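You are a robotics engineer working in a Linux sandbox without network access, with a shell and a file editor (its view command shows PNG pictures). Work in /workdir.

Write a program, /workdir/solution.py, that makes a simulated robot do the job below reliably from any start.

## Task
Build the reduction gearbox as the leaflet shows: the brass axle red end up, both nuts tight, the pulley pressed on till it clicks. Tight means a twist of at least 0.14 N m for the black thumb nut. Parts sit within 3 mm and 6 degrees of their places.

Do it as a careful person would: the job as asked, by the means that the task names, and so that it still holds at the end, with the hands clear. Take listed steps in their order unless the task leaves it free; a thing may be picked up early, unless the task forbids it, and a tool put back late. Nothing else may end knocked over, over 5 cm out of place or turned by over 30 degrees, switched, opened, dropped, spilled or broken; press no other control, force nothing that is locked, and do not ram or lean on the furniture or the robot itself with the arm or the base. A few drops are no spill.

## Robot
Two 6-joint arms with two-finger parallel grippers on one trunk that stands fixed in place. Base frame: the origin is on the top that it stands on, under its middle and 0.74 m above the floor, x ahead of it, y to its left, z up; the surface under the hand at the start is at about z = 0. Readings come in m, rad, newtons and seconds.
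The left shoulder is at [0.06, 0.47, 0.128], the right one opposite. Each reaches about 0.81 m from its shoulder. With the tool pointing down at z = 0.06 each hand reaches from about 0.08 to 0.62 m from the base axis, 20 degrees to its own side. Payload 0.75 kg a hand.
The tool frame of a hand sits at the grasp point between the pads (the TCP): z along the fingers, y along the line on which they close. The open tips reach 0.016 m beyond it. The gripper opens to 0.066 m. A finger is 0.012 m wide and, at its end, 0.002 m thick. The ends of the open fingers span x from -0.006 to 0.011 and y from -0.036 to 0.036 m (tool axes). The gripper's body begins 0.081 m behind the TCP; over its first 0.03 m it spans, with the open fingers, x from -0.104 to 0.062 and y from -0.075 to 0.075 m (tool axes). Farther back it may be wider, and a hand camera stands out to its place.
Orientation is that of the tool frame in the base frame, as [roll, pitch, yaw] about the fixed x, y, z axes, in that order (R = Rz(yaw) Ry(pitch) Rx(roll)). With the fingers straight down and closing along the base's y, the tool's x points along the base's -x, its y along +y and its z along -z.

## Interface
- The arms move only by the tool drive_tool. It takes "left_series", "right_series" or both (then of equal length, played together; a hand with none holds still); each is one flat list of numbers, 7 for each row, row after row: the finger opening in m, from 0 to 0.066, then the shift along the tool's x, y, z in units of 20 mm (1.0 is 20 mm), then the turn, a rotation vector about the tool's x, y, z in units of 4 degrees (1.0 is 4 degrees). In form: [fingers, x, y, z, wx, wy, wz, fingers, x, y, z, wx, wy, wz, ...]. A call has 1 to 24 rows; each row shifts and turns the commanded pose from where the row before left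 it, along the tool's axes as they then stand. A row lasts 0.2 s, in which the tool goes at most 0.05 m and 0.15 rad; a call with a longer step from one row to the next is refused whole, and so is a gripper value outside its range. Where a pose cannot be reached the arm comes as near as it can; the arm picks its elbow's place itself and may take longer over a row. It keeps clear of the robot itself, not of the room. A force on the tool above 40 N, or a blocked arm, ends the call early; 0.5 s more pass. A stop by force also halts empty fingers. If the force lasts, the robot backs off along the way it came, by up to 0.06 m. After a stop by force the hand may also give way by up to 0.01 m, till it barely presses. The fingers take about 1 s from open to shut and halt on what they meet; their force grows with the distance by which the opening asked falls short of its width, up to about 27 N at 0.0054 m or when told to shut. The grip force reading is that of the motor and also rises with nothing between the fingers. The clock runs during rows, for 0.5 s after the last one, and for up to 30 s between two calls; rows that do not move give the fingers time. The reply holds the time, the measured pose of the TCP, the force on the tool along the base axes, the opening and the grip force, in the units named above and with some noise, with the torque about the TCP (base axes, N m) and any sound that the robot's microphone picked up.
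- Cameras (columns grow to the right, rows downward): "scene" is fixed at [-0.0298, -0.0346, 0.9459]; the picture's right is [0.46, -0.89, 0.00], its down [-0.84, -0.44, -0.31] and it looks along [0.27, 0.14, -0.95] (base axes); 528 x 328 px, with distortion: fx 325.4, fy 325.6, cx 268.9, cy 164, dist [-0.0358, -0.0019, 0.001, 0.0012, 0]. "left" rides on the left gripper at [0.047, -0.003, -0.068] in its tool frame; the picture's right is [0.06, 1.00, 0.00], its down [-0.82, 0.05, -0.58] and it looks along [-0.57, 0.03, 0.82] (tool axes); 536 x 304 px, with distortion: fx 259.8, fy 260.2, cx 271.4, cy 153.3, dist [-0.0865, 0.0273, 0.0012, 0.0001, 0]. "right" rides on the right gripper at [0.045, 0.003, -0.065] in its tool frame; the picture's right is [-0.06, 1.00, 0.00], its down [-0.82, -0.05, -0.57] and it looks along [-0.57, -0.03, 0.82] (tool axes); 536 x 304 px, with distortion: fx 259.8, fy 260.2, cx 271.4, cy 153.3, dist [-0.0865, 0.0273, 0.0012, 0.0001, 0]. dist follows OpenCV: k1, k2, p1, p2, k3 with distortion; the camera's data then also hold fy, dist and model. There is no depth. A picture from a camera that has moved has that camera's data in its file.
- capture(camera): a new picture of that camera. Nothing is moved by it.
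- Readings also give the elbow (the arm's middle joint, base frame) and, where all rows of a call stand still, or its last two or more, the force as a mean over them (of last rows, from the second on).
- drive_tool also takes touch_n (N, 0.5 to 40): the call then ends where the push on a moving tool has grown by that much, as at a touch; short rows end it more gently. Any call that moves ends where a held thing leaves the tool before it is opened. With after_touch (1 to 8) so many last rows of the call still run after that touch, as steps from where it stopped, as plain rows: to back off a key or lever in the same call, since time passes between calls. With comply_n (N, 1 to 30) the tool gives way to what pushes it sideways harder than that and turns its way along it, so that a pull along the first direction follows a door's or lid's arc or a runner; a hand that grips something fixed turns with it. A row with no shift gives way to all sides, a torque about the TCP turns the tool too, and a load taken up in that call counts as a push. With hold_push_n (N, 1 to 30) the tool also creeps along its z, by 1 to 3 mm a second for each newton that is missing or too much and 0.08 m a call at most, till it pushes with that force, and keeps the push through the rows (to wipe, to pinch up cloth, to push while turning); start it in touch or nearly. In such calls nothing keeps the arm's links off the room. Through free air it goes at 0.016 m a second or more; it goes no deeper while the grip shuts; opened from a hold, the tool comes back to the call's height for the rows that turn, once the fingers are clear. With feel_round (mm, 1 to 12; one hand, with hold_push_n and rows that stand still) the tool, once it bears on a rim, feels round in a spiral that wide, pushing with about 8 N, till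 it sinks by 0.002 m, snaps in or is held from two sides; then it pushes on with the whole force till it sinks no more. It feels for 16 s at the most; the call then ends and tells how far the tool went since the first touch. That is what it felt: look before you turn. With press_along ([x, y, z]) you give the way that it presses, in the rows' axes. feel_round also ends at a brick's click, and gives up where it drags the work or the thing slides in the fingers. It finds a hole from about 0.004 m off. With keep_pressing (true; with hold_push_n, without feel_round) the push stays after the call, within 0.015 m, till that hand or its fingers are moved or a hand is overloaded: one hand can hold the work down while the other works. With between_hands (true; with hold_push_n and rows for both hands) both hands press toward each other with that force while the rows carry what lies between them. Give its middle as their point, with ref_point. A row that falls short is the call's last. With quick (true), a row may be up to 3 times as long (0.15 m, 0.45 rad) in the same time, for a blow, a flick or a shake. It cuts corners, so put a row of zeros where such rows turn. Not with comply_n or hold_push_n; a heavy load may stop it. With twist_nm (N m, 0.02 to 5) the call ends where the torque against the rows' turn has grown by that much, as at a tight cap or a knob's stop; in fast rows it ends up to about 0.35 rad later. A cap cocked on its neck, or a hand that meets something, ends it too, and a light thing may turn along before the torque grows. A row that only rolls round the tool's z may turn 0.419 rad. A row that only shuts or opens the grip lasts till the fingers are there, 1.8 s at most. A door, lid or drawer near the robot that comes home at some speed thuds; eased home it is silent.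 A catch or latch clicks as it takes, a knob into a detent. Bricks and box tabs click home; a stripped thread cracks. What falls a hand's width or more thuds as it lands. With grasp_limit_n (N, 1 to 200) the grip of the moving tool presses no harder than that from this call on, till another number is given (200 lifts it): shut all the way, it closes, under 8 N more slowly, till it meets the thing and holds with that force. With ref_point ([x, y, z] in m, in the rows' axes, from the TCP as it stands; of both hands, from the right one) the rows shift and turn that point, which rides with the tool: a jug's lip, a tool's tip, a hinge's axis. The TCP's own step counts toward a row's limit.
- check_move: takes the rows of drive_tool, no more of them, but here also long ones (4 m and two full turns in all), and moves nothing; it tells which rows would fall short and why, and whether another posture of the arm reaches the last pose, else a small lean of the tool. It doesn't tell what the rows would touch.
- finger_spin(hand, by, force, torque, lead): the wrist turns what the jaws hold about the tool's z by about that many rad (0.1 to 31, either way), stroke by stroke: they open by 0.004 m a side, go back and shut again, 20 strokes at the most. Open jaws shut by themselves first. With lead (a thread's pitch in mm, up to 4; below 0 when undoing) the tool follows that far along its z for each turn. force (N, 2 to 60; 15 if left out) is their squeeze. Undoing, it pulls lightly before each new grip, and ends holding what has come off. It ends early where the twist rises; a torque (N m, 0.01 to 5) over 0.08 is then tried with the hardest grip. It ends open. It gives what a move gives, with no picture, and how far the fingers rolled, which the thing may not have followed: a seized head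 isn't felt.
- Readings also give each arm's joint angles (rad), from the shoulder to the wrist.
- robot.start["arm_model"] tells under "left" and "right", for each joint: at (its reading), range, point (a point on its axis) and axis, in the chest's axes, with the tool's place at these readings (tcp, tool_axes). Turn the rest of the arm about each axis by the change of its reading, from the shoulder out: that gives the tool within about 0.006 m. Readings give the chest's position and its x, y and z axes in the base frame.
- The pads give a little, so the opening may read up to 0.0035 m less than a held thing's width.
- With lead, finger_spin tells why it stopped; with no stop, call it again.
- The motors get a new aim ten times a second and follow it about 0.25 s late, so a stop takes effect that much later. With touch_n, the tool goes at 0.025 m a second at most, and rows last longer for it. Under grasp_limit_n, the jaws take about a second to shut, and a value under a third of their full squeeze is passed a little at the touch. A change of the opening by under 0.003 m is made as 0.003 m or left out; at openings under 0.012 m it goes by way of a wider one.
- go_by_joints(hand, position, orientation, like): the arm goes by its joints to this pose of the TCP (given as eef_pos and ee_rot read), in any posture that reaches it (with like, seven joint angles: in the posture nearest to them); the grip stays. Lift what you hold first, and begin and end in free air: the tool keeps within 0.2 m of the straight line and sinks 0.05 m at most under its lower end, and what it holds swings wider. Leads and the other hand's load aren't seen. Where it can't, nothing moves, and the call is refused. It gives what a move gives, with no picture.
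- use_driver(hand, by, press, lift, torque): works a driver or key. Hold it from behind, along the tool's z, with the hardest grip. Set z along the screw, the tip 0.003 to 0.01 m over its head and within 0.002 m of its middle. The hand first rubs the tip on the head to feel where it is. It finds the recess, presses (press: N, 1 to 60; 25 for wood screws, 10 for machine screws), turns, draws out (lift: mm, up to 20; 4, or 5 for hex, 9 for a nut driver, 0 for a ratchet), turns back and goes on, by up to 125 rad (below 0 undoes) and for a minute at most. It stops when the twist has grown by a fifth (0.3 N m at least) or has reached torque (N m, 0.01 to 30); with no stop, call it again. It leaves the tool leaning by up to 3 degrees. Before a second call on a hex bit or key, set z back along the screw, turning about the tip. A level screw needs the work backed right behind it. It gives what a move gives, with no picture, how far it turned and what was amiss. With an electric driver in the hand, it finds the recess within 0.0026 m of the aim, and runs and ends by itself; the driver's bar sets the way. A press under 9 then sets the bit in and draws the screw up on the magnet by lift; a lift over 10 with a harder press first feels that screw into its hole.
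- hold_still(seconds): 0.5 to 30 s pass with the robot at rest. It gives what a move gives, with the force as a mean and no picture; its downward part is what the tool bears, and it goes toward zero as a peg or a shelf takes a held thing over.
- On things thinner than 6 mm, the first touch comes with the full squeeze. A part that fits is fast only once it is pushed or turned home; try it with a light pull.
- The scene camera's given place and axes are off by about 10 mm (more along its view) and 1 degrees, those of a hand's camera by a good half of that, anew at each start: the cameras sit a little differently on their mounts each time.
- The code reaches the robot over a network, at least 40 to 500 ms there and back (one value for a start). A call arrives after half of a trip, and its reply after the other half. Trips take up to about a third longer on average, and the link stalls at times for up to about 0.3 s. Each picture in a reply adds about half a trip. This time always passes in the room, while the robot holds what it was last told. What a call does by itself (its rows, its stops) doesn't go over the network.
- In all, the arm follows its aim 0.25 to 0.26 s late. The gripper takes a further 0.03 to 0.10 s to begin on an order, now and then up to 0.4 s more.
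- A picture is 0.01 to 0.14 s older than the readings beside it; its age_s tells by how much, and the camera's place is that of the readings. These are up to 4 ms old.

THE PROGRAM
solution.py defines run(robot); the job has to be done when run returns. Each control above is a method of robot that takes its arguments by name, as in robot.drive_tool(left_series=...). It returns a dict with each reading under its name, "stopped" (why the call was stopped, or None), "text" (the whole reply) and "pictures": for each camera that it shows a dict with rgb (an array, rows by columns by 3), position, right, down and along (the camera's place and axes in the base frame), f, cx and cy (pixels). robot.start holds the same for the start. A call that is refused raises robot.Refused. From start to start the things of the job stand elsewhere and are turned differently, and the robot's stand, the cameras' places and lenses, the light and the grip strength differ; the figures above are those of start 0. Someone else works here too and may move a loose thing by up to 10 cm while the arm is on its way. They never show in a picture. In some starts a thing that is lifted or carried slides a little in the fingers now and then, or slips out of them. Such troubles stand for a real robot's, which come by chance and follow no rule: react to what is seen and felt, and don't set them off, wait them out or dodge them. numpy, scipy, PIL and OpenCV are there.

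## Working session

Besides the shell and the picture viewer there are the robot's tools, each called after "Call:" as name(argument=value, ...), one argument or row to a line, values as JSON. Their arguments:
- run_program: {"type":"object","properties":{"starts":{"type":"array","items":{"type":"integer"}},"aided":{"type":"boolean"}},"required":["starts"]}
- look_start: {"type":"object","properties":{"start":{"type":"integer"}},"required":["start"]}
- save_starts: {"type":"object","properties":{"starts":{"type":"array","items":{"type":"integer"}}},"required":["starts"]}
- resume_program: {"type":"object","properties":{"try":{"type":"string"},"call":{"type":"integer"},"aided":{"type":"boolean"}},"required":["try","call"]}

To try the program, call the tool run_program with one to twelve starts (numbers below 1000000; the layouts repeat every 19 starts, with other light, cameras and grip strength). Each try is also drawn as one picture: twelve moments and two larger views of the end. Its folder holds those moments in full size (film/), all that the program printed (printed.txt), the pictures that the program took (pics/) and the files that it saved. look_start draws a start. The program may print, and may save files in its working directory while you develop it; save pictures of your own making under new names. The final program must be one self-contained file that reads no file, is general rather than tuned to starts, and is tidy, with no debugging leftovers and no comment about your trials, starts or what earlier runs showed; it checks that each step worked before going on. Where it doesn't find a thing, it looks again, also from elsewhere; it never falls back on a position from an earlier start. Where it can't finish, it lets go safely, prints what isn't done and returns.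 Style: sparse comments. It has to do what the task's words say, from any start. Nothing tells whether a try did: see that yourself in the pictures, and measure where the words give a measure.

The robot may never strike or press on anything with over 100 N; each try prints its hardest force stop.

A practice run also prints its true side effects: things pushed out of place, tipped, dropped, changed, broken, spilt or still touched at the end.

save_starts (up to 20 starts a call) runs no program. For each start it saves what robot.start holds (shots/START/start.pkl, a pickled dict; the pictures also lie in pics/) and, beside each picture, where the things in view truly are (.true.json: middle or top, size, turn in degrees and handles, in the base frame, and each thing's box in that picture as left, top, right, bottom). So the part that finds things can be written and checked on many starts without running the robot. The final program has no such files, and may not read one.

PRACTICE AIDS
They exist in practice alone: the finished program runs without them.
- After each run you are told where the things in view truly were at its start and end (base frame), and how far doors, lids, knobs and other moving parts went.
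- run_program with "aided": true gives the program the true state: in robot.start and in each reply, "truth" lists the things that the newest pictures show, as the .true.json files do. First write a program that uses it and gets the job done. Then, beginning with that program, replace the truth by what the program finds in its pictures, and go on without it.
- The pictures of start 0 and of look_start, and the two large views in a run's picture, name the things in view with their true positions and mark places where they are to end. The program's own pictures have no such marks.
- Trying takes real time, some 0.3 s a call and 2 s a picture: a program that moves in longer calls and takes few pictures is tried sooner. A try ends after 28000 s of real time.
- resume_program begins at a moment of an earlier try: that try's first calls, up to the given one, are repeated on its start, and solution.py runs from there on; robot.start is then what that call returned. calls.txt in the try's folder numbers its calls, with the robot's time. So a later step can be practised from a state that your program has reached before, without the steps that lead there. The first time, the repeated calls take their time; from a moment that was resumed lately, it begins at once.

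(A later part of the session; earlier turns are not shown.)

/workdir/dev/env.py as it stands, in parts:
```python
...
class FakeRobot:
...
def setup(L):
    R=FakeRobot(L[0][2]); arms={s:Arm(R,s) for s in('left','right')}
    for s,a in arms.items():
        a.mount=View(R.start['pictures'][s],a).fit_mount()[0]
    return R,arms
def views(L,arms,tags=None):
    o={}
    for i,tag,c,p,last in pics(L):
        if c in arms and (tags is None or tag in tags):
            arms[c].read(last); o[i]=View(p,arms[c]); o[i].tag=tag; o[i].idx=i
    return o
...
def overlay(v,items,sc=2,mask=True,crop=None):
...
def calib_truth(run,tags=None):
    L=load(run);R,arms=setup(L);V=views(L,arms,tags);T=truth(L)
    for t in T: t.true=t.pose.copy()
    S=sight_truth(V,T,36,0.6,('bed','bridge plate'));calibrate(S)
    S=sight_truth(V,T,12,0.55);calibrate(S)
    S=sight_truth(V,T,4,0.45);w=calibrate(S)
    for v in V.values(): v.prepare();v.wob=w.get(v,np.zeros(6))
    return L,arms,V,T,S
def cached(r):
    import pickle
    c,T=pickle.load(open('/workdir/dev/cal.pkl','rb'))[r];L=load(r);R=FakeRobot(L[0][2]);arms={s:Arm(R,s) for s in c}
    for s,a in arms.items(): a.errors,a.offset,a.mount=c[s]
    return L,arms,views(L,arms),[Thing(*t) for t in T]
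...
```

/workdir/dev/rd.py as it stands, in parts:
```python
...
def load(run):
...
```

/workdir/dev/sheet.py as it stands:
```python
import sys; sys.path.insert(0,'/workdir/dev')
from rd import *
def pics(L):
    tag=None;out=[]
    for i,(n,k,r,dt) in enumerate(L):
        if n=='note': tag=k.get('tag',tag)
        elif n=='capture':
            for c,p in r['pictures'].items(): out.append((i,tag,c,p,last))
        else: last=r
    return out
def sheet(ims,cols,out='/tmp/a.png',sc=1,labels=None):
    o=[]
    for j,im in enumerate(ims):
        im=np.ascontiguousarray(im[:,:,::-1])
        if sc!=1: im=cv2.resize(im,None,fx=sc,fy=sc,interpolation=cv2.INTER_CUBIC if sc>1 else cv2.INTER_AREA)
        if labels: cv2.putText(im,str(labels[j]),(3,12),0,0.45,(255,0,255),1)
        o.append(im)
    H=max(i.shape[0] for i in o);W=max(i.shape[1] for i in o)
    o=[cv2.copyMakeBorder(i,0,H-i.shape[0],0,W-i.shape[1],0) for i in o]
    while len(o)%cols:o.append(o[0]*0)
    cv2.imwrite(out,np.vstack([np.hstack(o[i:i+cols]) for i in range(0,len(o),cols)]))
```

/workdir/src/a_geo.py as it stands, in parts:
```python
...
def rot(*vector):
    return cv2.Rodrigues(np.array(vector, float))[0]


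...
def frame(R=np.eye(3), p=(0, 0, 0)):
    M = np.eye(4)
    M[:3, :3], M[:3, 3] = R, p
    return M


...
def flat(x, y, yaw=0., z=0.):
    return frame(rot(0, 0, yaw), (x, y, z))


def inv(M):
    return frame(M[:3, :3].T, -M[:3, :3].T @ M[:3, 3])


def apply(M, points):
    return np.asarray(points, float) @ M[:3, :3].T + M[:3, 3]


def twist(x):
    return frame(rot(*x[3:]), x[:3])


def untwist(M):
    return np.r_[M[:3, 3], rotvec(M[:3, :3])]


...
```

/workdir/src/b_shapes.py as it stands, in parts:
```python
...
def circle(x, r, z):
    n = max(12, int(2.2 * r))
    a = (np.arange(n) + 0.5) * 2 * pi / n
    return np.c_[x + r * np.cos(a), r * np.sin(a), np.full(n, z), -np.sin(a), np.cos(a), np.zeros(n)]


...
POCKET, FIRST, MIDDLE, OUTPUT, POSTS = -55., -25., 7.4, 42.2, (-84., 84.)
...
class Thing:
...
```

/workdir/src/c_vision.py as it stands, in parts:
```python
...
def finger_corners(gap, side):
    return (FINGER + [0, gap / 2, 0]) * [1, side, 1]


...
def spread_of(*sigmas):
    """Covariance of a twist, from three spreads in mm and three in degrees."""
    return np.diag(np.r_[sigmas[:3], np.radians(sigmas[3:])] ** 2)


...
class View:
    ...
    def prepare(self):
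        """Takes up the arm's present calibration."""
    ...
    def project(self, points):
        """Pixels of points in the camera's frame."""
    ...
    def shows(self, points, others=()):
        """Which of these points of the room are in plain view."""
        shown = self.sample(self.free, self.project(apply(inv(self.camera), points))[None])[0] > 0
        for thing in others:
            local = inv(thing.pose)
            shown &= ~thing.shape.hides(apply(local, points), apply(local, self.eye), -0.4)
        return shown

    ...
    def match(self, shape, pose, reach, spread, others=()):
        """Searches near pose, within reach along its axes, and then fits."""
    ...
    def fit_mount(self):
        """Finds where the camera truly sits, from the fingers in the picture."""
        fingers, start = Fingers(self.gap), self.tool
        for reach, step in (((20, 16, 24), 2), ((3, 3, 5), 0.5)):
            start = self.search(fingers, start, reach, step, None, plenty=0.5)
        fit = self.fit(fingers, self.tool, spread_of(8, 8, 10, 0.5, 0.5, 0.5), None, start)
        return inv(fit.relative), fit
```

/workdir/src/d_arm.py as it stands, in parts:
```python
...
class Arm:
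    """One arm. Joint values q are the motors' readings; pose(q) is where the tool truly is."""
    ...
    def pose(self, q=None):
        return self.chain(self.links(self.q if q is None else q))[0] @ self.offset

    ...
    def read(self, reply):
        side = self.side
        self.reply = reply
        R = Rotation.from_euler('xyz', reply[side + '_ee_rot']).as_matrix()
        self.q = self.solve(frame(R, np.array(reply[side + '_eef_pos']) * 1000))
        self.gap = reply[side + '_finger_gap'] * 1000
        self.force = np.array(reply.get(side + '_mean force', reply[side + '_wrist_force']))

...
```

View /tmp/a.png

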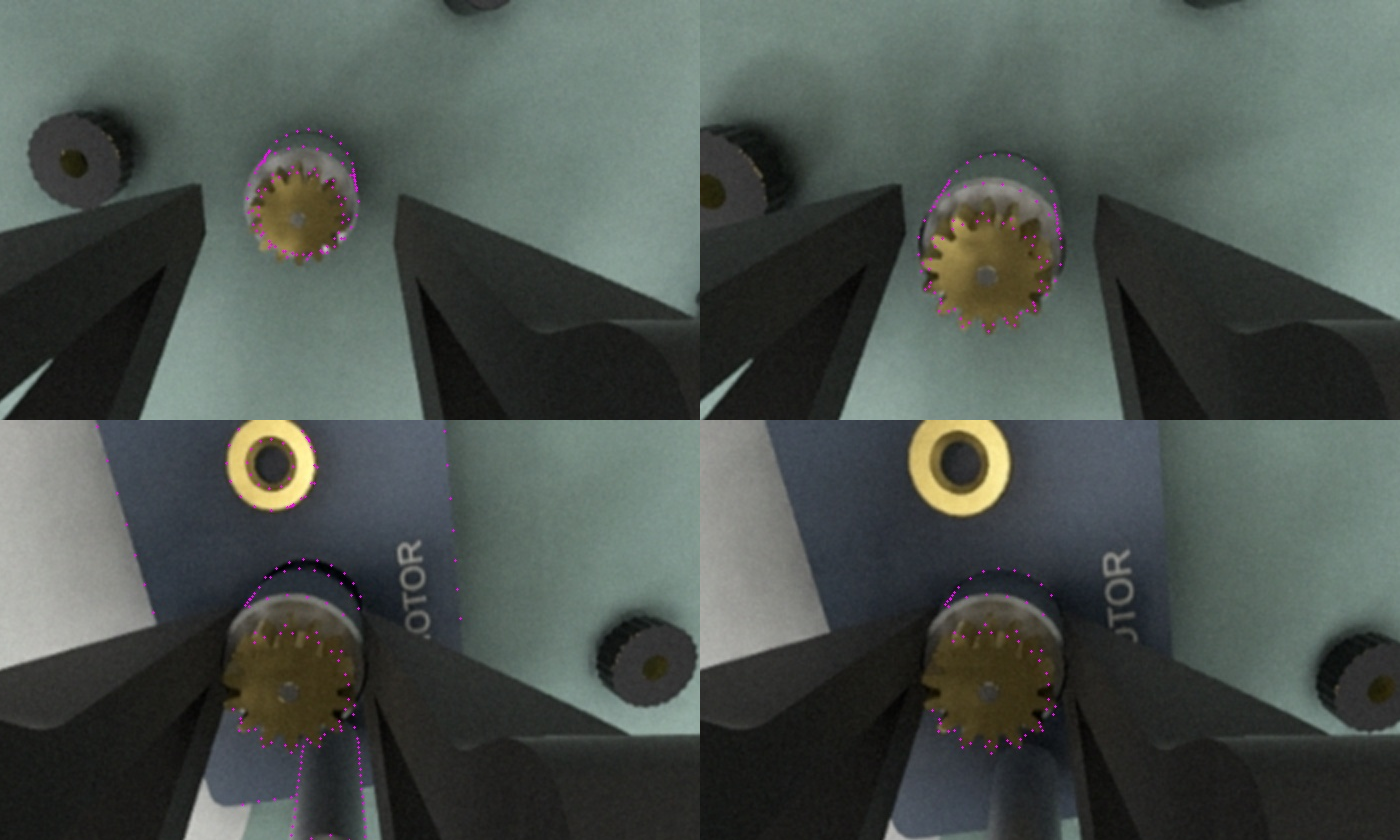

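```bash
cd /workdir && python - <<'E'
exec(open('dev/env.py').read())
L=load('010_start6/');R,arms=setup(L);V=views(L,arms)
ims=[];lab=[]
for i,v in V.items():
    if i>72: break
    p=np.array([283,-13,18.])
    u=v.project(apply(inv(v.camera),p)); d=norm(p-v.eye)
    if 20<u[0]<516 and 20<u[1]<284 and d<260 and v.shows(p[None])[0]:
        im=overlay(v,[],sc=5,mask=False,crop=(p,150)); ims.append(im); lab.append(f'{i} {d:.0f} el {np.degrees(asin((v.eye-p)[2]/d)):.0f}')
print(len(ims))
for i in (401,477,545):
    i=min(V,key=lambda k:abs(k-i)); ims.append(cv2.resize(V[i].rgb[30:230,170:370],(300,300),interpolation=cv2.INTER_CUBIC)); lab.append(i)
sheet(ims,4,labels=lab)
E
ls runs/005*/ runs/005*/pics | head -60
```

```text
3
runs/005_start1/:
calls.txt
film
film.png
log.pkl
pics
printed.txt
solution.py

runs/005_start1/pics:
000_left.json
000_left.png
000_right.json
000_right.png
000_scene.json
000_scene.png
005_left.json
005_left.png
007_left.json
007_left.png
009_left.json
009_left.png
012_left.json
012_left.png
014_left.json
014_left.png
016_left.json
016_left.png
018_left.json
018_left.png
021_left.json
021_left.png
023_left.json
023_left.png
025_left.json
025_left.png
028_left.json
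028_left.png
030_left.json
030_left.png
032_left.json
032_left.png
035_left.json
035_left.png
037_left.json
037_left.png
039_left.json
039_left.png
041_left.json
041_left.png
044_left.json
044_left.png
046_left.json
046_left.png
048_left.json
048_left.png
050_left.json
050_left.png
053_left.json
053_left.png
```

View /tmp/a.png

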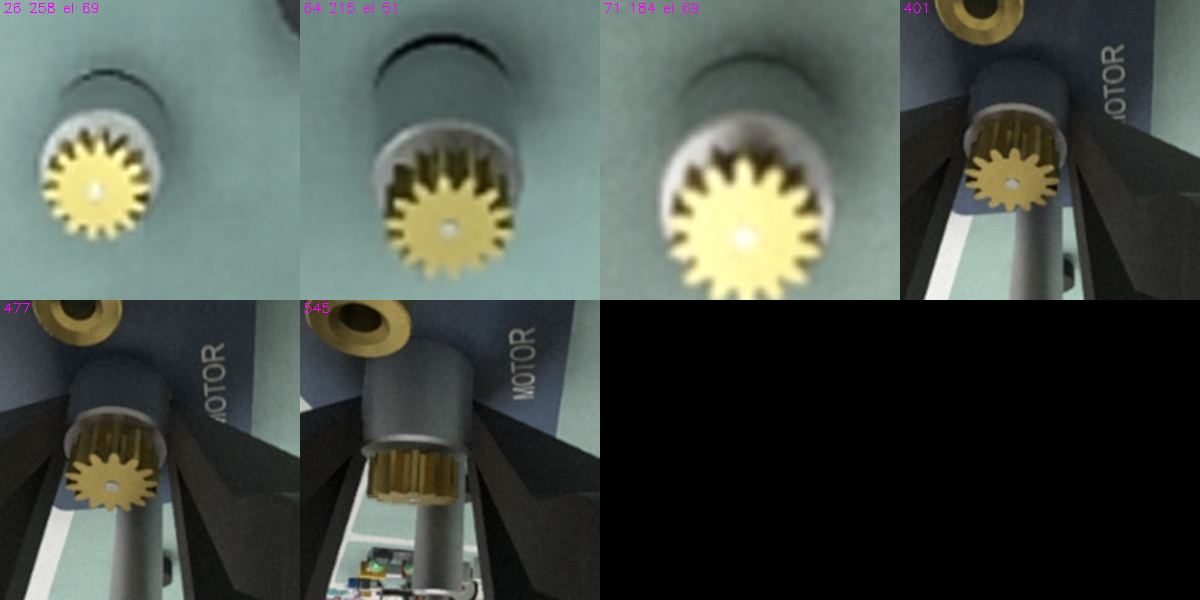

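```bash
cd /workdir && python - <<'E'
exec(open('dev/env.py').read())
for r in ('002','003','004','005','006','007'):
    for d in glob.glob(f'runs/{r}*'):
        fs=sorted(glob.glob(d+'/pics/*.png')); print(d,len(fs))
fs=sorted(glob.glob('runs/003*/pics/*.png')+glob.glob('runs/004*/pics/*.png')+glob.glob('runs/002*/pics/*.png'))
ims=[cv2.imread(f)[:,:,::-1] for f in fs]
sc=[(im.min(2)>190).mean() for im in ims]
o=np.argsort(sc)[::-1][:16]
sheet([ims[i] for i in o],4,sc=0.6,labels=[fs[i][5:] for i in o])
E
```

```text
runs/002_start0 9
runs/003_start0 16
runs/004_start1 3
runs/005_start1 92
runs/006_start1 3
runs/007_start1 3
```

View /tmp/a.png

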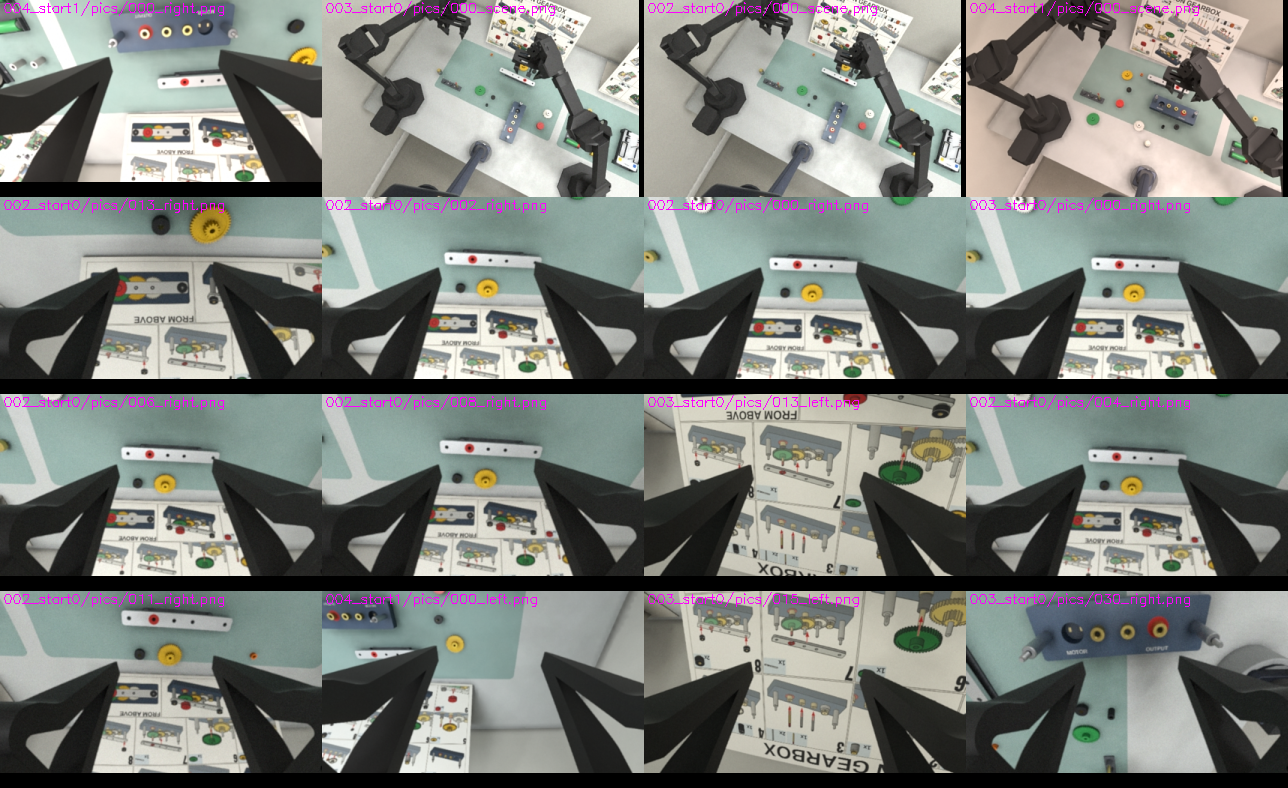

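```bash
cd /workdir && python - <<'E'
exec(open('dev/env.py').read())
L=load('005_start1/');R,arms=setup(L);V=views(L,arms)
bed=flat(311,-11,radians(-91))
ims=[];lab=[]
p=apply(bed,[POCKET,0,20])
c=[]
for i,v in V.items():
    u=v.project(apply(inv(v.camera),p)); d=norm(p-v.eye)
    if 20<u[0]<516 and 20<u[1]<284 and d<200 and v.shows(p[None])[0]: c.append((d,i))
for d,i in sorted(c)[:4]:
    v=V[i]; im=overlay(v,[],sc=3,mask=False,crop=(p,170)); ims.append(np.clip(im*1.8,0,255).astype(np.uint8)); lab.append(f'{i} {d:.0f} el {np.degrees(asin((v.eye-p)[2]/d)):.0f}')
sheet(ims,4,labels=lab)
fs=sorted(glob.glob('runs/003*/pics/*left.png'))
sheet([cv2.imread(f)[::-1,::-1,::-1] for f in fs],3,out='/tmp/b.png',labels=[f[-12:] for f in fs],sc=1)
E
```

```text
(no output)
```

View /tmp/a.png

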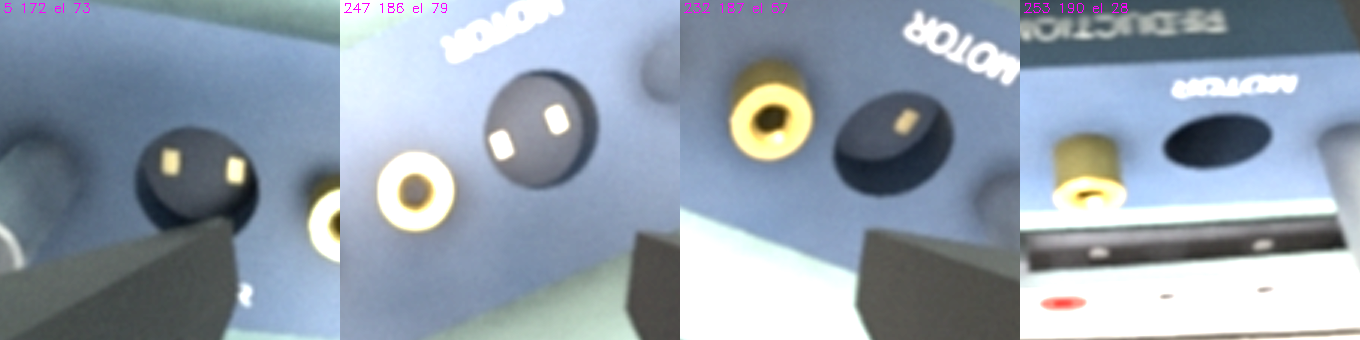

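View /tmp/b.png

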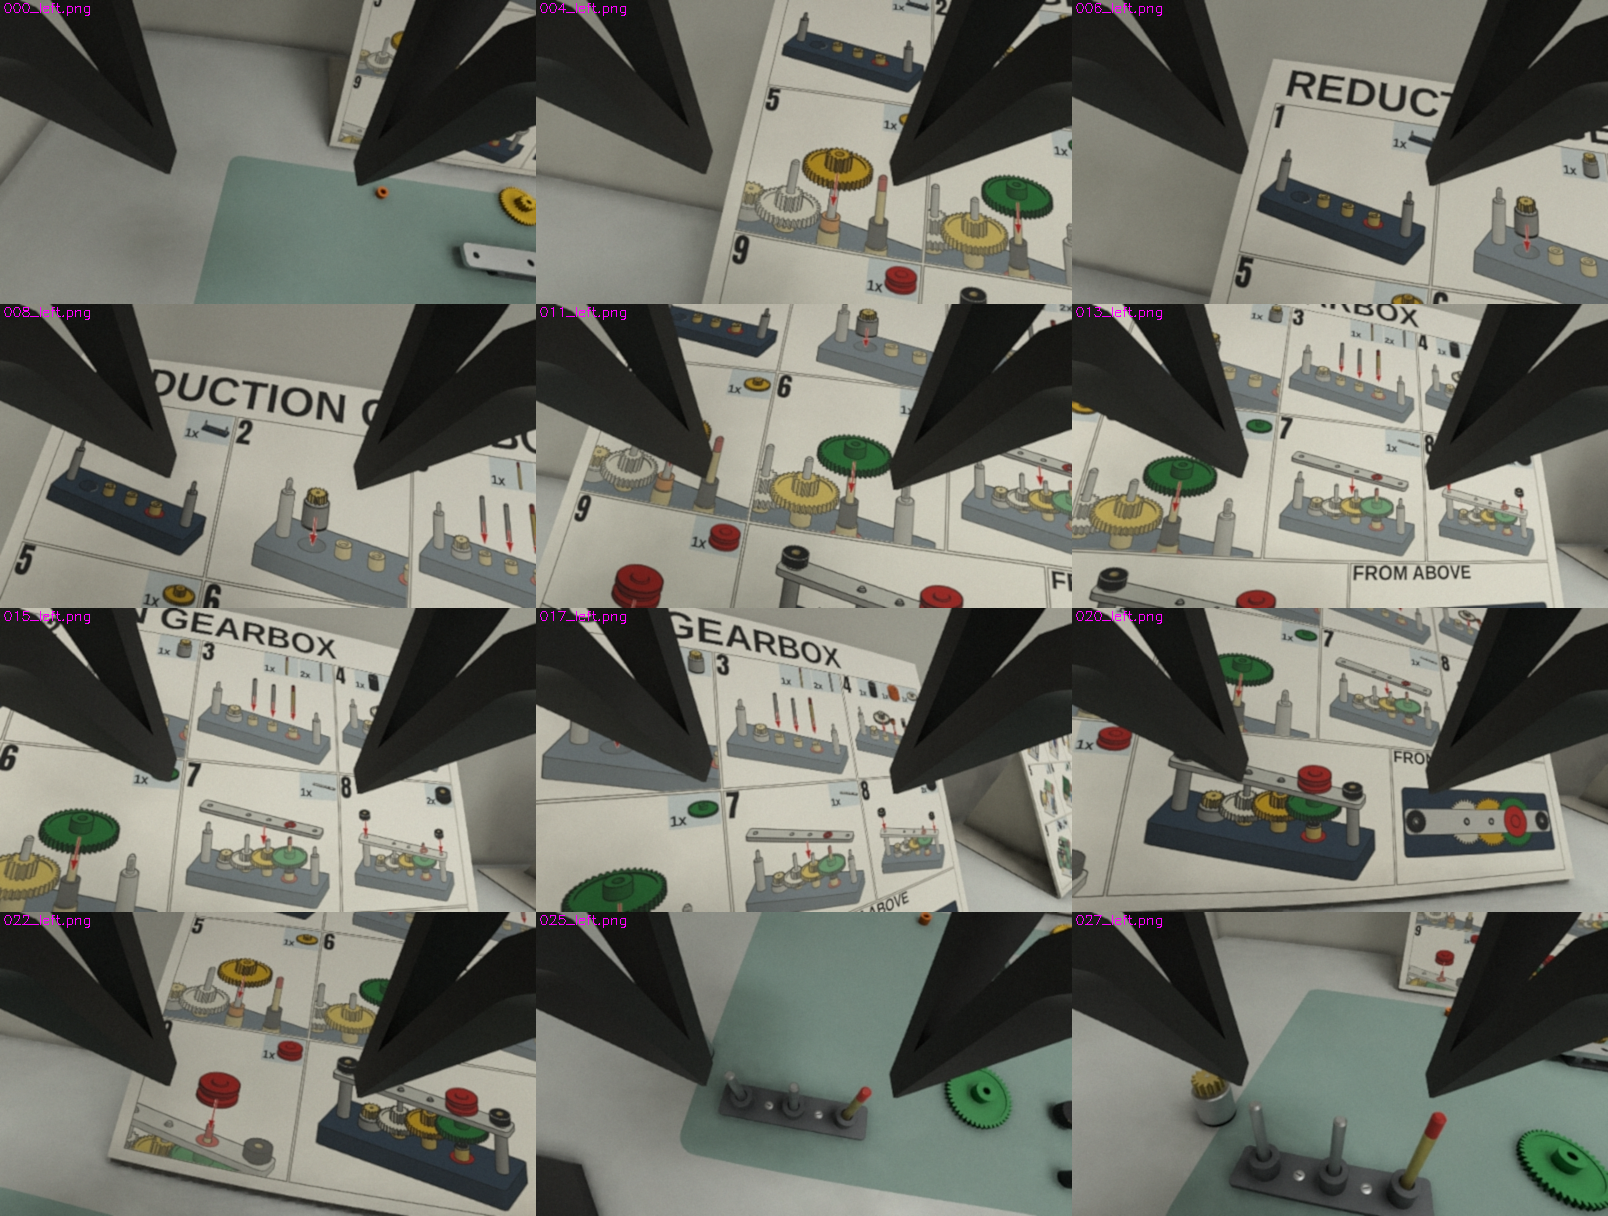

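```bash
cd /workdir && python - <<'E'
exec(open('dev/env.py').read())
L=load('010_start6/')
print(sum(e[3] for e in L), sum(e[3] for e in L[:92]), L[92][2]['clock'])
for i in range(64,100): print(i,L[i][0],round(L[i][3],1),L[i][2].get('clock'),end=' | ')
E
sed -n 88,96p runs/010_start6/calls.txt | cut -c1-200
cat > solution.py <<'E'
import numpy as np, os
from scipy.spatial.transform import Rotation
def run(robot):
    print(list(robot.start), os.getcwd(), os.path.exists('/workdir/runs/010_start6/log.pkl'))
    r=robot.start
    def show(r,tag):
        t=[(t['name'],t['centre'],t['foot_top_z'],t['tilt']) for t in robot.capture(camera='left')['truth'] if t['name'] in('pinion motor','gearbox bed')]
        print(tag,r['clock'],r['left_eef_pos'],r.get('left_mean force'),r['stopped'],t,[l for l in r['text'].split('\n') if not l.startswith(('left','right','chest','clock'))])
    for n in (8,12,16,20,25):
        R=Rotation.from_euler('xyz',r['left_ee_rot']).as_matrix()
        r=robot.drive_tool(left_series=[0.]*7*10,hold_push_n=n,press_along=(-R[2]).tolist())
        show(r,n)
E
```

```text
2891.182597398758 105.16320586204529 167.3
64 capture 0.4 None | 65 drive_tool 0.7 119.8 | 66 drive_tool 2.8 125.3 | 67 drive_tool 1.6 128.0 | 68 capture 0.4 None | 69 drive_tool 3.0 134.1 | 70 drive_tool 2.5 138.6 | 71 capture 0.4 None | 72 drive_tool 0.7 140.2 | 73 drive_tool 1.1 142.5 | 74 capture 0.5 None | 75 drive_tool 1.0 144.7 | 76 capture 0.4 None | 77 drive_tool 0.8 146.1 | 78 drive_tool 1.7 148.0 | 79 capture 0.5 None | 80 drive_tool 2.2 150.6 | 81 drive_tool 3.0 154.0 | 82 drive_tool 1.5 155.7 | 83 capture 0.4 None | 84 drive_tool 1.5 157.7 | 85 capture 0.5 None | 86 drive_tool 1.2 159.3 | 87 capture 0.6 None | 88 drive_tool 1.2 161.0 | 89 drive_tool 1.6 162.6 | 90 drive_tool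 1.6 164.1 | 91 drive_tool 1.6 165.6 | 92 drive_tool 1.9 167.3 | 93 capture 0.5 None | 94 drive_tool 21.3 184.5 | 95 go_by_joints 1.3 185.5 | 96 drive_tool 2.1 187.2 | 97 capture 0.6 None | 98 drive_tool 21.3 204.4 | 99 go_by_joints 1.2 205.3 | 88 161.0 s drive_tool
89 162.6 s drive_tool
90 164.1 s drive_tool
91 165.6 s drive_tool
92 167.3 s drive_tool
93 167.5 s capture
94 184.5 s drive_tool
95 185.5 s go_by_joints
96 187.2 s drive_tool
```

Call:
resume_program(
  try="010_start6",
  call=91,
  aided=true,
)

```text
start 6: the program ran to its end; ended at 181 s after 10 calls; force stops 0; side effects: gb bed is still touched; gb motor is still touched; picture: runs/011_start6/film.png
truly, at the start (base frame, m): gearbox bed middle [0.16, 0.133, 0.041], turned 117.0 degrees; pinion motor middle [0.283, -0.013, 0.018], turned -123.0 degrees; long collar middle [0.305, 0.04, 0.009], turned -62.0 degrees; white nylon gear middle [0.331, 0.097, 0.008], turned 73.0 degrees; yellow nylon gear middle [0.401, 0.218, 0.008], turned 174.0 degrees; green nylon gear middle [0.444, 0.393, 0.007], turned -30.0 degrees; bridge plate middle [0.415, 0.05, 0.015], turned -90.0 degrees; black thumb nut middle [0.27, 0.097, 0.006], turned 92.0 degrees; black thumb nut middle [0.23, -0.023, 0.006], turned 108.0 degrees; output pulley middle [0.47, 0.101, 0.007], turned 11.0 degrees; drive wheel middle [0.365, -0.41, 0.03], turned 90.0 degrees; robot chassis middle [0.31, -0.56, 0.042], turned -90.0 degrees; brass thumb nut middle [0.41, -0.34, 0.008], turned -90.0 degrees; tall spacer middle [0.345, -0.335, 0.014], turned -90.0 degrees; yellow drive motor middle [0.245, -0.415, 0.011], turned -90.0 degrees; brass thumb nut middle [0.41, -0.284, 0.008], turned -90.0 degrees
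truly, at the end (base frame, m): gearbox bed middle [0.16, 0.133, 0.041], turned 117.0 degrees; pinion motor middle [0.185, 0.083, 0.03], turned -123.0 degrees; white nylon gear middle [0.331, 0.097, 0.008], turned 73.0 degrees; yellow nylon gear middle [0.401, 0.218, 0.008], turned 174.0 degrees; green nylon gear middle [0.444, 0.393, 0.007], turned -30.0 degrees; bridge plate middle [0.415, 0.05, 0.015], turned -90.0 degrees; black thumb nut middle [0.27, 0.097, 0.006], turned 92.0 degrees; black thumb nut middle [0.23, -0.023, 0.006], turned 108.0 degrees; output pulley middle [0.47, 0.101, 0.007], turned 11.0 degrees; robot chassis middle [0.31, -0.56, 0.042], turned -90.0 degrees; yellow drive motor middle [0.245, -0.415, 0.011], turned -90.0 degrees; drive wheel middle [0.365, -0.41, 0.03], turned 90.0 degrees; tall spacer middle [0.345, -0.335, 0.014], turned -90.0 degrees; long battery cell middle [0.273, -0.315, 0.012], turned -90.0 degrees; long battery cell middle [0.227, -0.315, 0.012], turned -90.0 degrees; brass thumb nut middle [0.41, -0.34, 0.008], turned -90.0 degrees
['stopped', 'text', 'clock', 'left_eef_pos', 'left_ee_rot', 'left_wrist_force', 'left_moment', 'left_finger_gap', 'left_grip_force', 'left_joint angles', 'left_elbow', 'right_eef_pos', 'right_ee_rot', 'right_wrist_force', 'right_moment', 'right_finger_gap', 'right_grip_force', 'right_joint angles', 'right_elbow', "left joints allow a turn about the tool's z of", 'chest position', 'chest axes', 'truth', 'pictures', 'arm_model'] /workdir/runs/011_start6 True
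8 168.3 [0.185, 0.0773, 0.0395] [-1.1, 4.26, 7.47] None [('gearbox bed', [0.16, 0.133, 0.041], [0.0, 0.081], 0), ('pinion motor', [0.185, 0.083, 0.031], [0.012, 0.049], 1)] []
12 171.3 [0.185, 0.0773, 0.0395] [-1.45, 5.09, 12.59] None [('gearbox bed', [0.16, 0.133, 0.041], [0.0, 0.081], 0), ('pinion motor', [0.185, 0.083, 0.031], [0.012, 0.049], 1)] []
16 174.3 [0.185, 0.0773, 0.0395] [-1.88, 6.17, 15.95] None [('gearbox bed', [0.16, 0.133, 0.041], [0.0, 0.081], 0), ('pinion motor', [0.185, 0.083, 0.031], [0.012, 0.049], 1)] []
20 177.3 [0.185, 0.0773, 0.0395] [-2.37, 8.05, 19.76] None [('gearbox bed', [0.16, 0.133, 0.041], [0.0, 0.081], 0), ('pinion motor', [0.185, 0.083, 0.031], [0.012, 0.049], 1)] []
25 180.3 [0.185, 0.0773, 0.0395] [-2.97, 9.96, 24.33] None [('gearbox bed', [0.16, 0.133, 0.041], [0.0, 0.081], 0), ('pinion motor', [0.185, 0.083, 0.03], [0.012, 0.049], 1)] []
```

```bash
cd /workdir && python - <<'E'
exec(open('dev/env.py').read())
L,arms,V,T=cached('005_start1/')
bed=[t for t in T if t.kind=='bed'][0]
p=apply(bed.pose,[POCKET,0,20])
c=[]
for i,v in V.items():
    u=v.project(apply(inv(v.camera),p)); d=norm(p-v.eye)
    if 20<u[0]<516 and 20<u[1]<284 and d<260 and v.shows(p[None])[0]: c.append((d,i))
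ims=[];lab=[]
for d,i in sorted(c)[:8]:
    v=V[i]
    f=v.match(bed.shape,bed.pose,(4,4,0),spread_of(3,3,3,1,1,1))
    im=cv2.resize(v.rgb,None,fx=5,fy=5,interpolation=cv2.INTER_CUBIC); im=np.clip(im*1.8,0,255).astype(np.uint8)
    for z,col in ((20,(255,0,255)),(12,(255,0,0)),(4,(0,255,0))):
        for u in v.project(apply(inv(v.camera)@f.pose,circle(POCKET,12.2,z)[:,:3])): cv2.circle(im,(int((u[0]+.5)*5),int((u[1]+.5)*5)),1,col,-1)
    u=(v.project(apply(inv(v.camera),p))*5).astype(int); w=160
    im=cv2.copyMakeBorder(im,w,w,w,w,0)[u[1]:u[1]+2*w,u[0]:u[0]+2*w]
    ims.append(im); lab.append(f'{i} {d:.0f} el {np.degrees(asin((v.eye-p)[2]/d)):.0f} {f.support:.2f}')
sheet(ims,4,labels=lab)
E
```

```text
Traceback (most recent call last):
  File "<stdin>", line 2, in <module>
  File "<string>", line 67, in cached
KeyError: '005_start1/'
```

View /tmp/a.png

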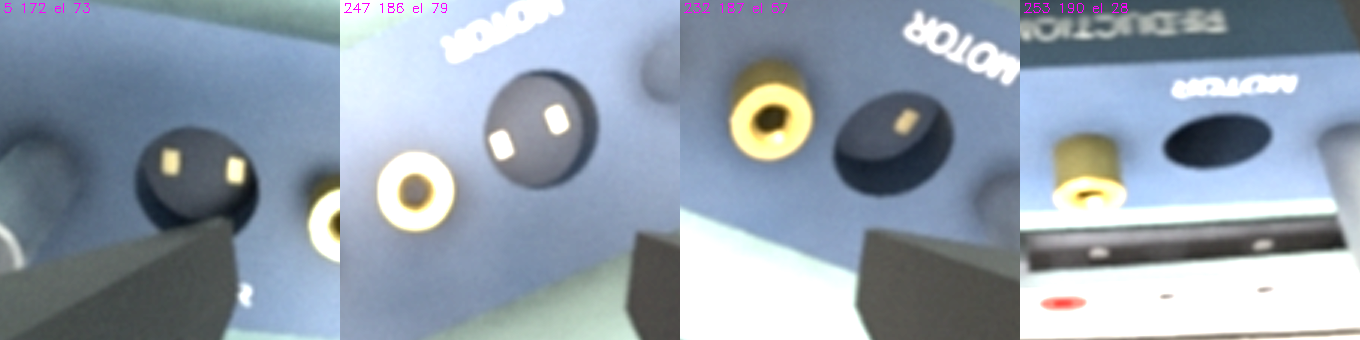

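```bash
cd /workdir && python - <<'E'
exec(open('dev/env.py').read())
L,arms,V,T,S=calib_truth('005_start1/')
import pickle
c=pickle.load(open('dev/cal.pkl','rb')); c['005_start1/']=({s:(a.errors,a.offset,a.mount) for s,a in arms.items()},[(t.kind,t.pose) for t in T]); pickle.dump(c,open('dev/cal.pkl','wb'))
bed=[t for t in T if t.kind=='bed'][0]
p=apply(bed.pose,[POCKET,0,20])
c=[]
for i,v in V.items():
    u=v.project(apply(inv(v.camera),p)); d=norm(p-v.eye)
    if 20<u[0]<516 and 20<u[1]<284 and d<260 and v.shows(p[None])[0]: c.append((d,i))
ims=[];lab=[]
for d,i in sorted(c)[:8]:
    v=V[i]
    f=v.match(bed.shape,bed.pose,(4,4,0),spread_of(3,3,3,1,1,1))
    im=cv2.resize(v.rgb,None,fx=5,fy=5,interpolation=cv2.INTER_CUBIC); im=np.clip(im*1.8,0,255).astype(np.uint8)
    for z,col in ((20,(255,0,255)),(12,(255,0,0)),(4,(0,255,0))):
        for u in v.project(apply(inv(v.camera)@f.pose,circle(POCKET,12.2,z)[:,:3])): cv2.circle(im,(int((u[0]+.5)*5),int((u[1]+.5)*5)),1,col,-1)
    u=(v.project(apply(inv(v.camera),p))*5).astype(int); w=160
    im=cv2.copyMakeBorder(im,w,w,w,w,0)[u[1]:u[1]+2*w,u[0]:u[0]+2*w]
    ims.append(im); lab.append(f'{i} {d:.0f} el {np.degrees(asin((v.eye-p)[2]/d)):.0f} {f.support:.2f}')
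sheet(ims,4,labels=lab)
E
```

```text
(no output)
```

View /tmp/a.png

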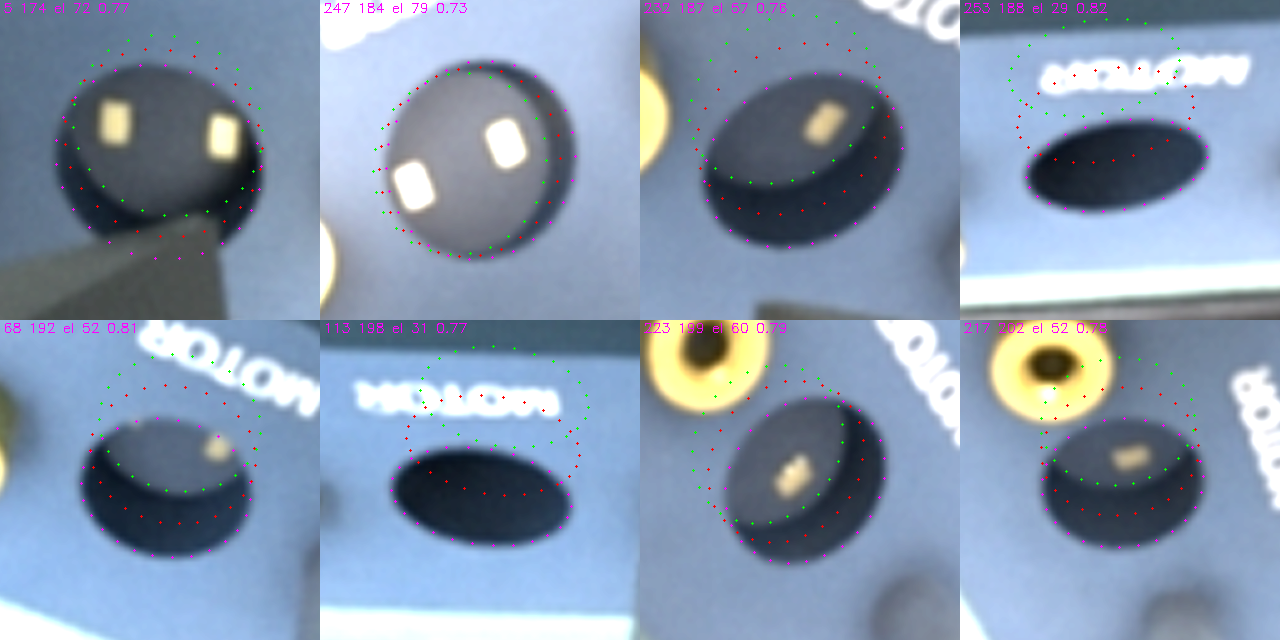

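```bash
cd /workdir && python - <<'E'
exec(open('dev/env.py').read())
L=load('010_start6/')
R=FakeRobot(L[0][2]);a=Arm(R,'left')
a.errors=np.radians([-0.1,-0.2,0.2,-0.1,0.5,-2.,-0.1,0,0.1,0.2,0.1,0.1]); a.offset=twist(np.array([0.6,-0.4,-0.5,0.2/57,-0.2/57,0]))
for i in range(69,93):
    n,k,r,dt=L[i]
    if n!='drive_tool': continue
    if 'left_series' not in k: continue
    a.read(r)
    s=np.array(k['left_series']).reshape(-1,7)
    print(i,np.array(r['left_eef_pos'])*1000,a.pose()[:3,3],'rows',len(s),'sum',s[:,1:4].sum(0)*20,'last',s[-1,1:4]*20,r['left_finger_gap'])
E
```

```text
70 [276.4  -1.8 125.1] [273.58   1.05 126.47] rows 19 sum [-317.15 -301.92  123.57] last [ 1.82  1.19 -2.  ] 0.0659
72 [276.   -2.1 126.3] [273.18   0.75 127.69] rows 1 sum [0. 0. 0.] last [0. 0. 0.] 0.0359
73 [284.  -19.1  54.6] [281.48 -17.45  57.38] rows 8 sum [-13.51   0.44  72.46] last [ 1.64  1.22 -1.86] 0.0359
75 [283.7 -18.9  27.4] [281.2  -17.32  30.19] rows 5 sum [-4.16 -0.47 25.02] last [-1.31  2.7  -7.84] 0.0359
77 [283.1 -19.8  27.4] [280.61 -18.2   30.19] rows 1 sum [0. 0. 0.] last [0. 0. 0.] 0.0226
78 [283.4 -21.5  50.7] [280.91 -19.88  53.52] rows 6 sum [  3.26  -0.52 -28.81] last [ 1.34 -0.43  7.55] 0.0226
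80 [282.5 -21.3 144.5] [280.02 -19.56 147.36] rows 8 sum [ 11.05  -0.68 -84.67] last [ 0.72 -0.43 -2.5 ] 0.0226
81 [185.6  75.8 140.5] [183.33  78.15 141.81] rows 13 sum [116.57 -72.04  16.75] last [-2.04  2.12  1.11] 0.0226
82 [185.   79.1  94.1] [182.73  81.43  95.41] rows 5 sum [-7.31 -0.02 47.77] last [-1.58 -0.22 -7.8 ] 0.0226
84 [183.5  76.9  60.3] [181.29  79.25  61.66] rows 5 sum [-7.07 -0.56 31.73] last [-2.19 -0.86 -7.91] 0.0226
86 [184.6  77.   52.2] [182.37  79.36  53.56] rows 3 sum [-1.33  0.99  8.11] last [-2.42 -1.85 -7.83] 0.0226
88 [184.8  76.1  49.2] [182.58  78.44  50.59] rows 3 sum [-0.77  0.4   4.01] last [ 2.78 -0.55 -1.89] 0.0226
89 [185.2  77.7  47.3] [182.96  80.01  48.68] rows 4 sum [-0.4  -0.    2.93] last [-2.33 -0.11 -7.8 ] 0.0226
90 [185.1  77.   44.5] [182.87  79.32  45.89] rows 4 sum [-0.41 -0.01  2.91] last [-2.37  0.27 -7.79] 0.0226
91 [185.   77.   42.4] [182.77  79.32  43.79] rows 4 sum [-0.41  0.01  2.92] last [-2.45 -0.08 -7.79] 0.0226
92 [184.9  77.3  39.7] [182.67  79.64  41.08] rows 5 sum [-1.34  0.01  7.86] last [-2.46  1.69 -7.76] 0.0226
```

```bash
cd /workdir && python - <<'E'
exec(open('dev/env.py').read())
L=load('010_start6/');R,arms=setup(L);V=views(L[:120],arms)
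a=arms['left']
a.errors=np.radians([-0.1,-0.2,0.2,-0.1,0.5,-2.,-0.1,0,0.1,0.2,0.1,0.1]); a.offset=twist(np.array([0.6,-0.4,-0.5,0.2/57,-0.2/57,0]))
print('mount vs told',untwist(inv(a.told_mount)@a.mount)*[1,1,1,57,57,57], a.mount[:3,3], a.told_mount[:3,3])
bed=Thing('bed',flat(160,133,radians(117)))
for i in (71,74,76,79,83,85,87,93,97,101):
    v=V[i]; v.prepare()
    m,f=v.fit_mount()
    print(i,'gap',round(v.gap,1),'mount',m[:3,3],untwist(inv(a.mount)@m)[3:]*57,round(f.support,2))
    if i>=83:
        mot=Thing('motor',v.tool@frame(rot(0,pi,0),(0,0,0)))
        mot=Thing('motor',flat(185,83,0,v.tool[2,3]-28.7))
        f=v.match(bed.shape,bed.pose,(6,6,0),spread_of(4,4,4,1,1,2),[mot])
        B=inv(f.pose)@v.tool
        print('   bed',round(f.support,2),untwist(inv(bed.pose)@f.pose)*[1,1,1,57,57,57],'sd z',np.sqrt(f.spread[2,2]).round(2),'TCP over bed top',B[2,3]-20.1,'corner heights',apply(B,np.vstack([finger_corners(v.gap,s)[:2] for s in(-1,1)]))[:,2]-20.1)
E
```

```text
mount vs told [8.69 3.81 0.   0.1  0.04 0.26] [ 44.99   5.48 -70.92] [ 47.57  -3.38 -68.73]
71 gap 65.9 mount [ 44.98   5.55 -70.88] [ 0.   -0.04 -0.  ] 0.99
74 gap 35.9 mount [ 45.22   5.39 -71.  ] [-0.13  0.08 -0.06] 0.99
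76 gap 35.9 mount [ 45.17   5.25 -71.49] [-0.04  0.18 -0.12] 0.96
79 gap 22.6 mount [ 45.35   5.32 -70.78] [-0.25  0.12 -0.17] 0.87
83 gap 22.6 mount [ 45.3    5.54 -70.69] [-0.24 -0.02 -0.16] 0.87
   bed 0.74 [ 1.09  3.11  1.97  0.17  0.07 -0.06] sd z 0.26 TCP over bed top 73.2033552932667 corner heights [55.74 55.42 55.92 55.6 ]
85 gap 22.6 mount [ 41.46   1.99 -58.96] [-0.5   1.28 -1.27] 0.81
   bed 0.46 [ 1.09  4.65 -0.22  0.95  0.97  2.03] sd z 0.24 TCP over bed top 40.90456875665276 corner heights [23.63 23.17 23.76 23.3 ]
87 gap 22.6 mount [ 41.24   2.09 -59.17] [-0.26  1.22 -1.23] 0.78
   bed 0.49 [ 1.21  3.58 -0.7   0.5   1.45  0.37] sd z 0.24 TCP over bed top 32.61012208197168 corner heights [15.43 14.94 15.45 14.95]
93 gap 22.6 mount [ 41.49   2.33 -59.17] [-0.5   1.05 -1.15] 0.74
   bed 0.42 [1.57 4.88 0.27 1.54 0.69 1.66] sd z 0.23 TCP over bed top 19.863098958061727 corner heights [2.35 1.93 2.9  2.46]
97 gap 22.6 mount [ 41.64   2.38 -59.38] [-0.56  1.01 -1.16] 0.71
   bed 0.44 [ 1.7   3.82 -0.08  0.24  0.51  0.45] sd z 0.32 TCP over bed top 20.309774912535524 corner heights [3.08 2.66 3.02 2.6 ]
101 gap 22.6 mount [ 41.53   2.31 -59.13] [-0.53  1.06 -1.15] 0.71
   bed 0.47 [1.74 3.84 0.31 0.65 0.29 0.1 ] sd z 0.33 TCP over bed top 20.110576804235876 corner heights [2.7  2.36 2.83 2.48]
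```

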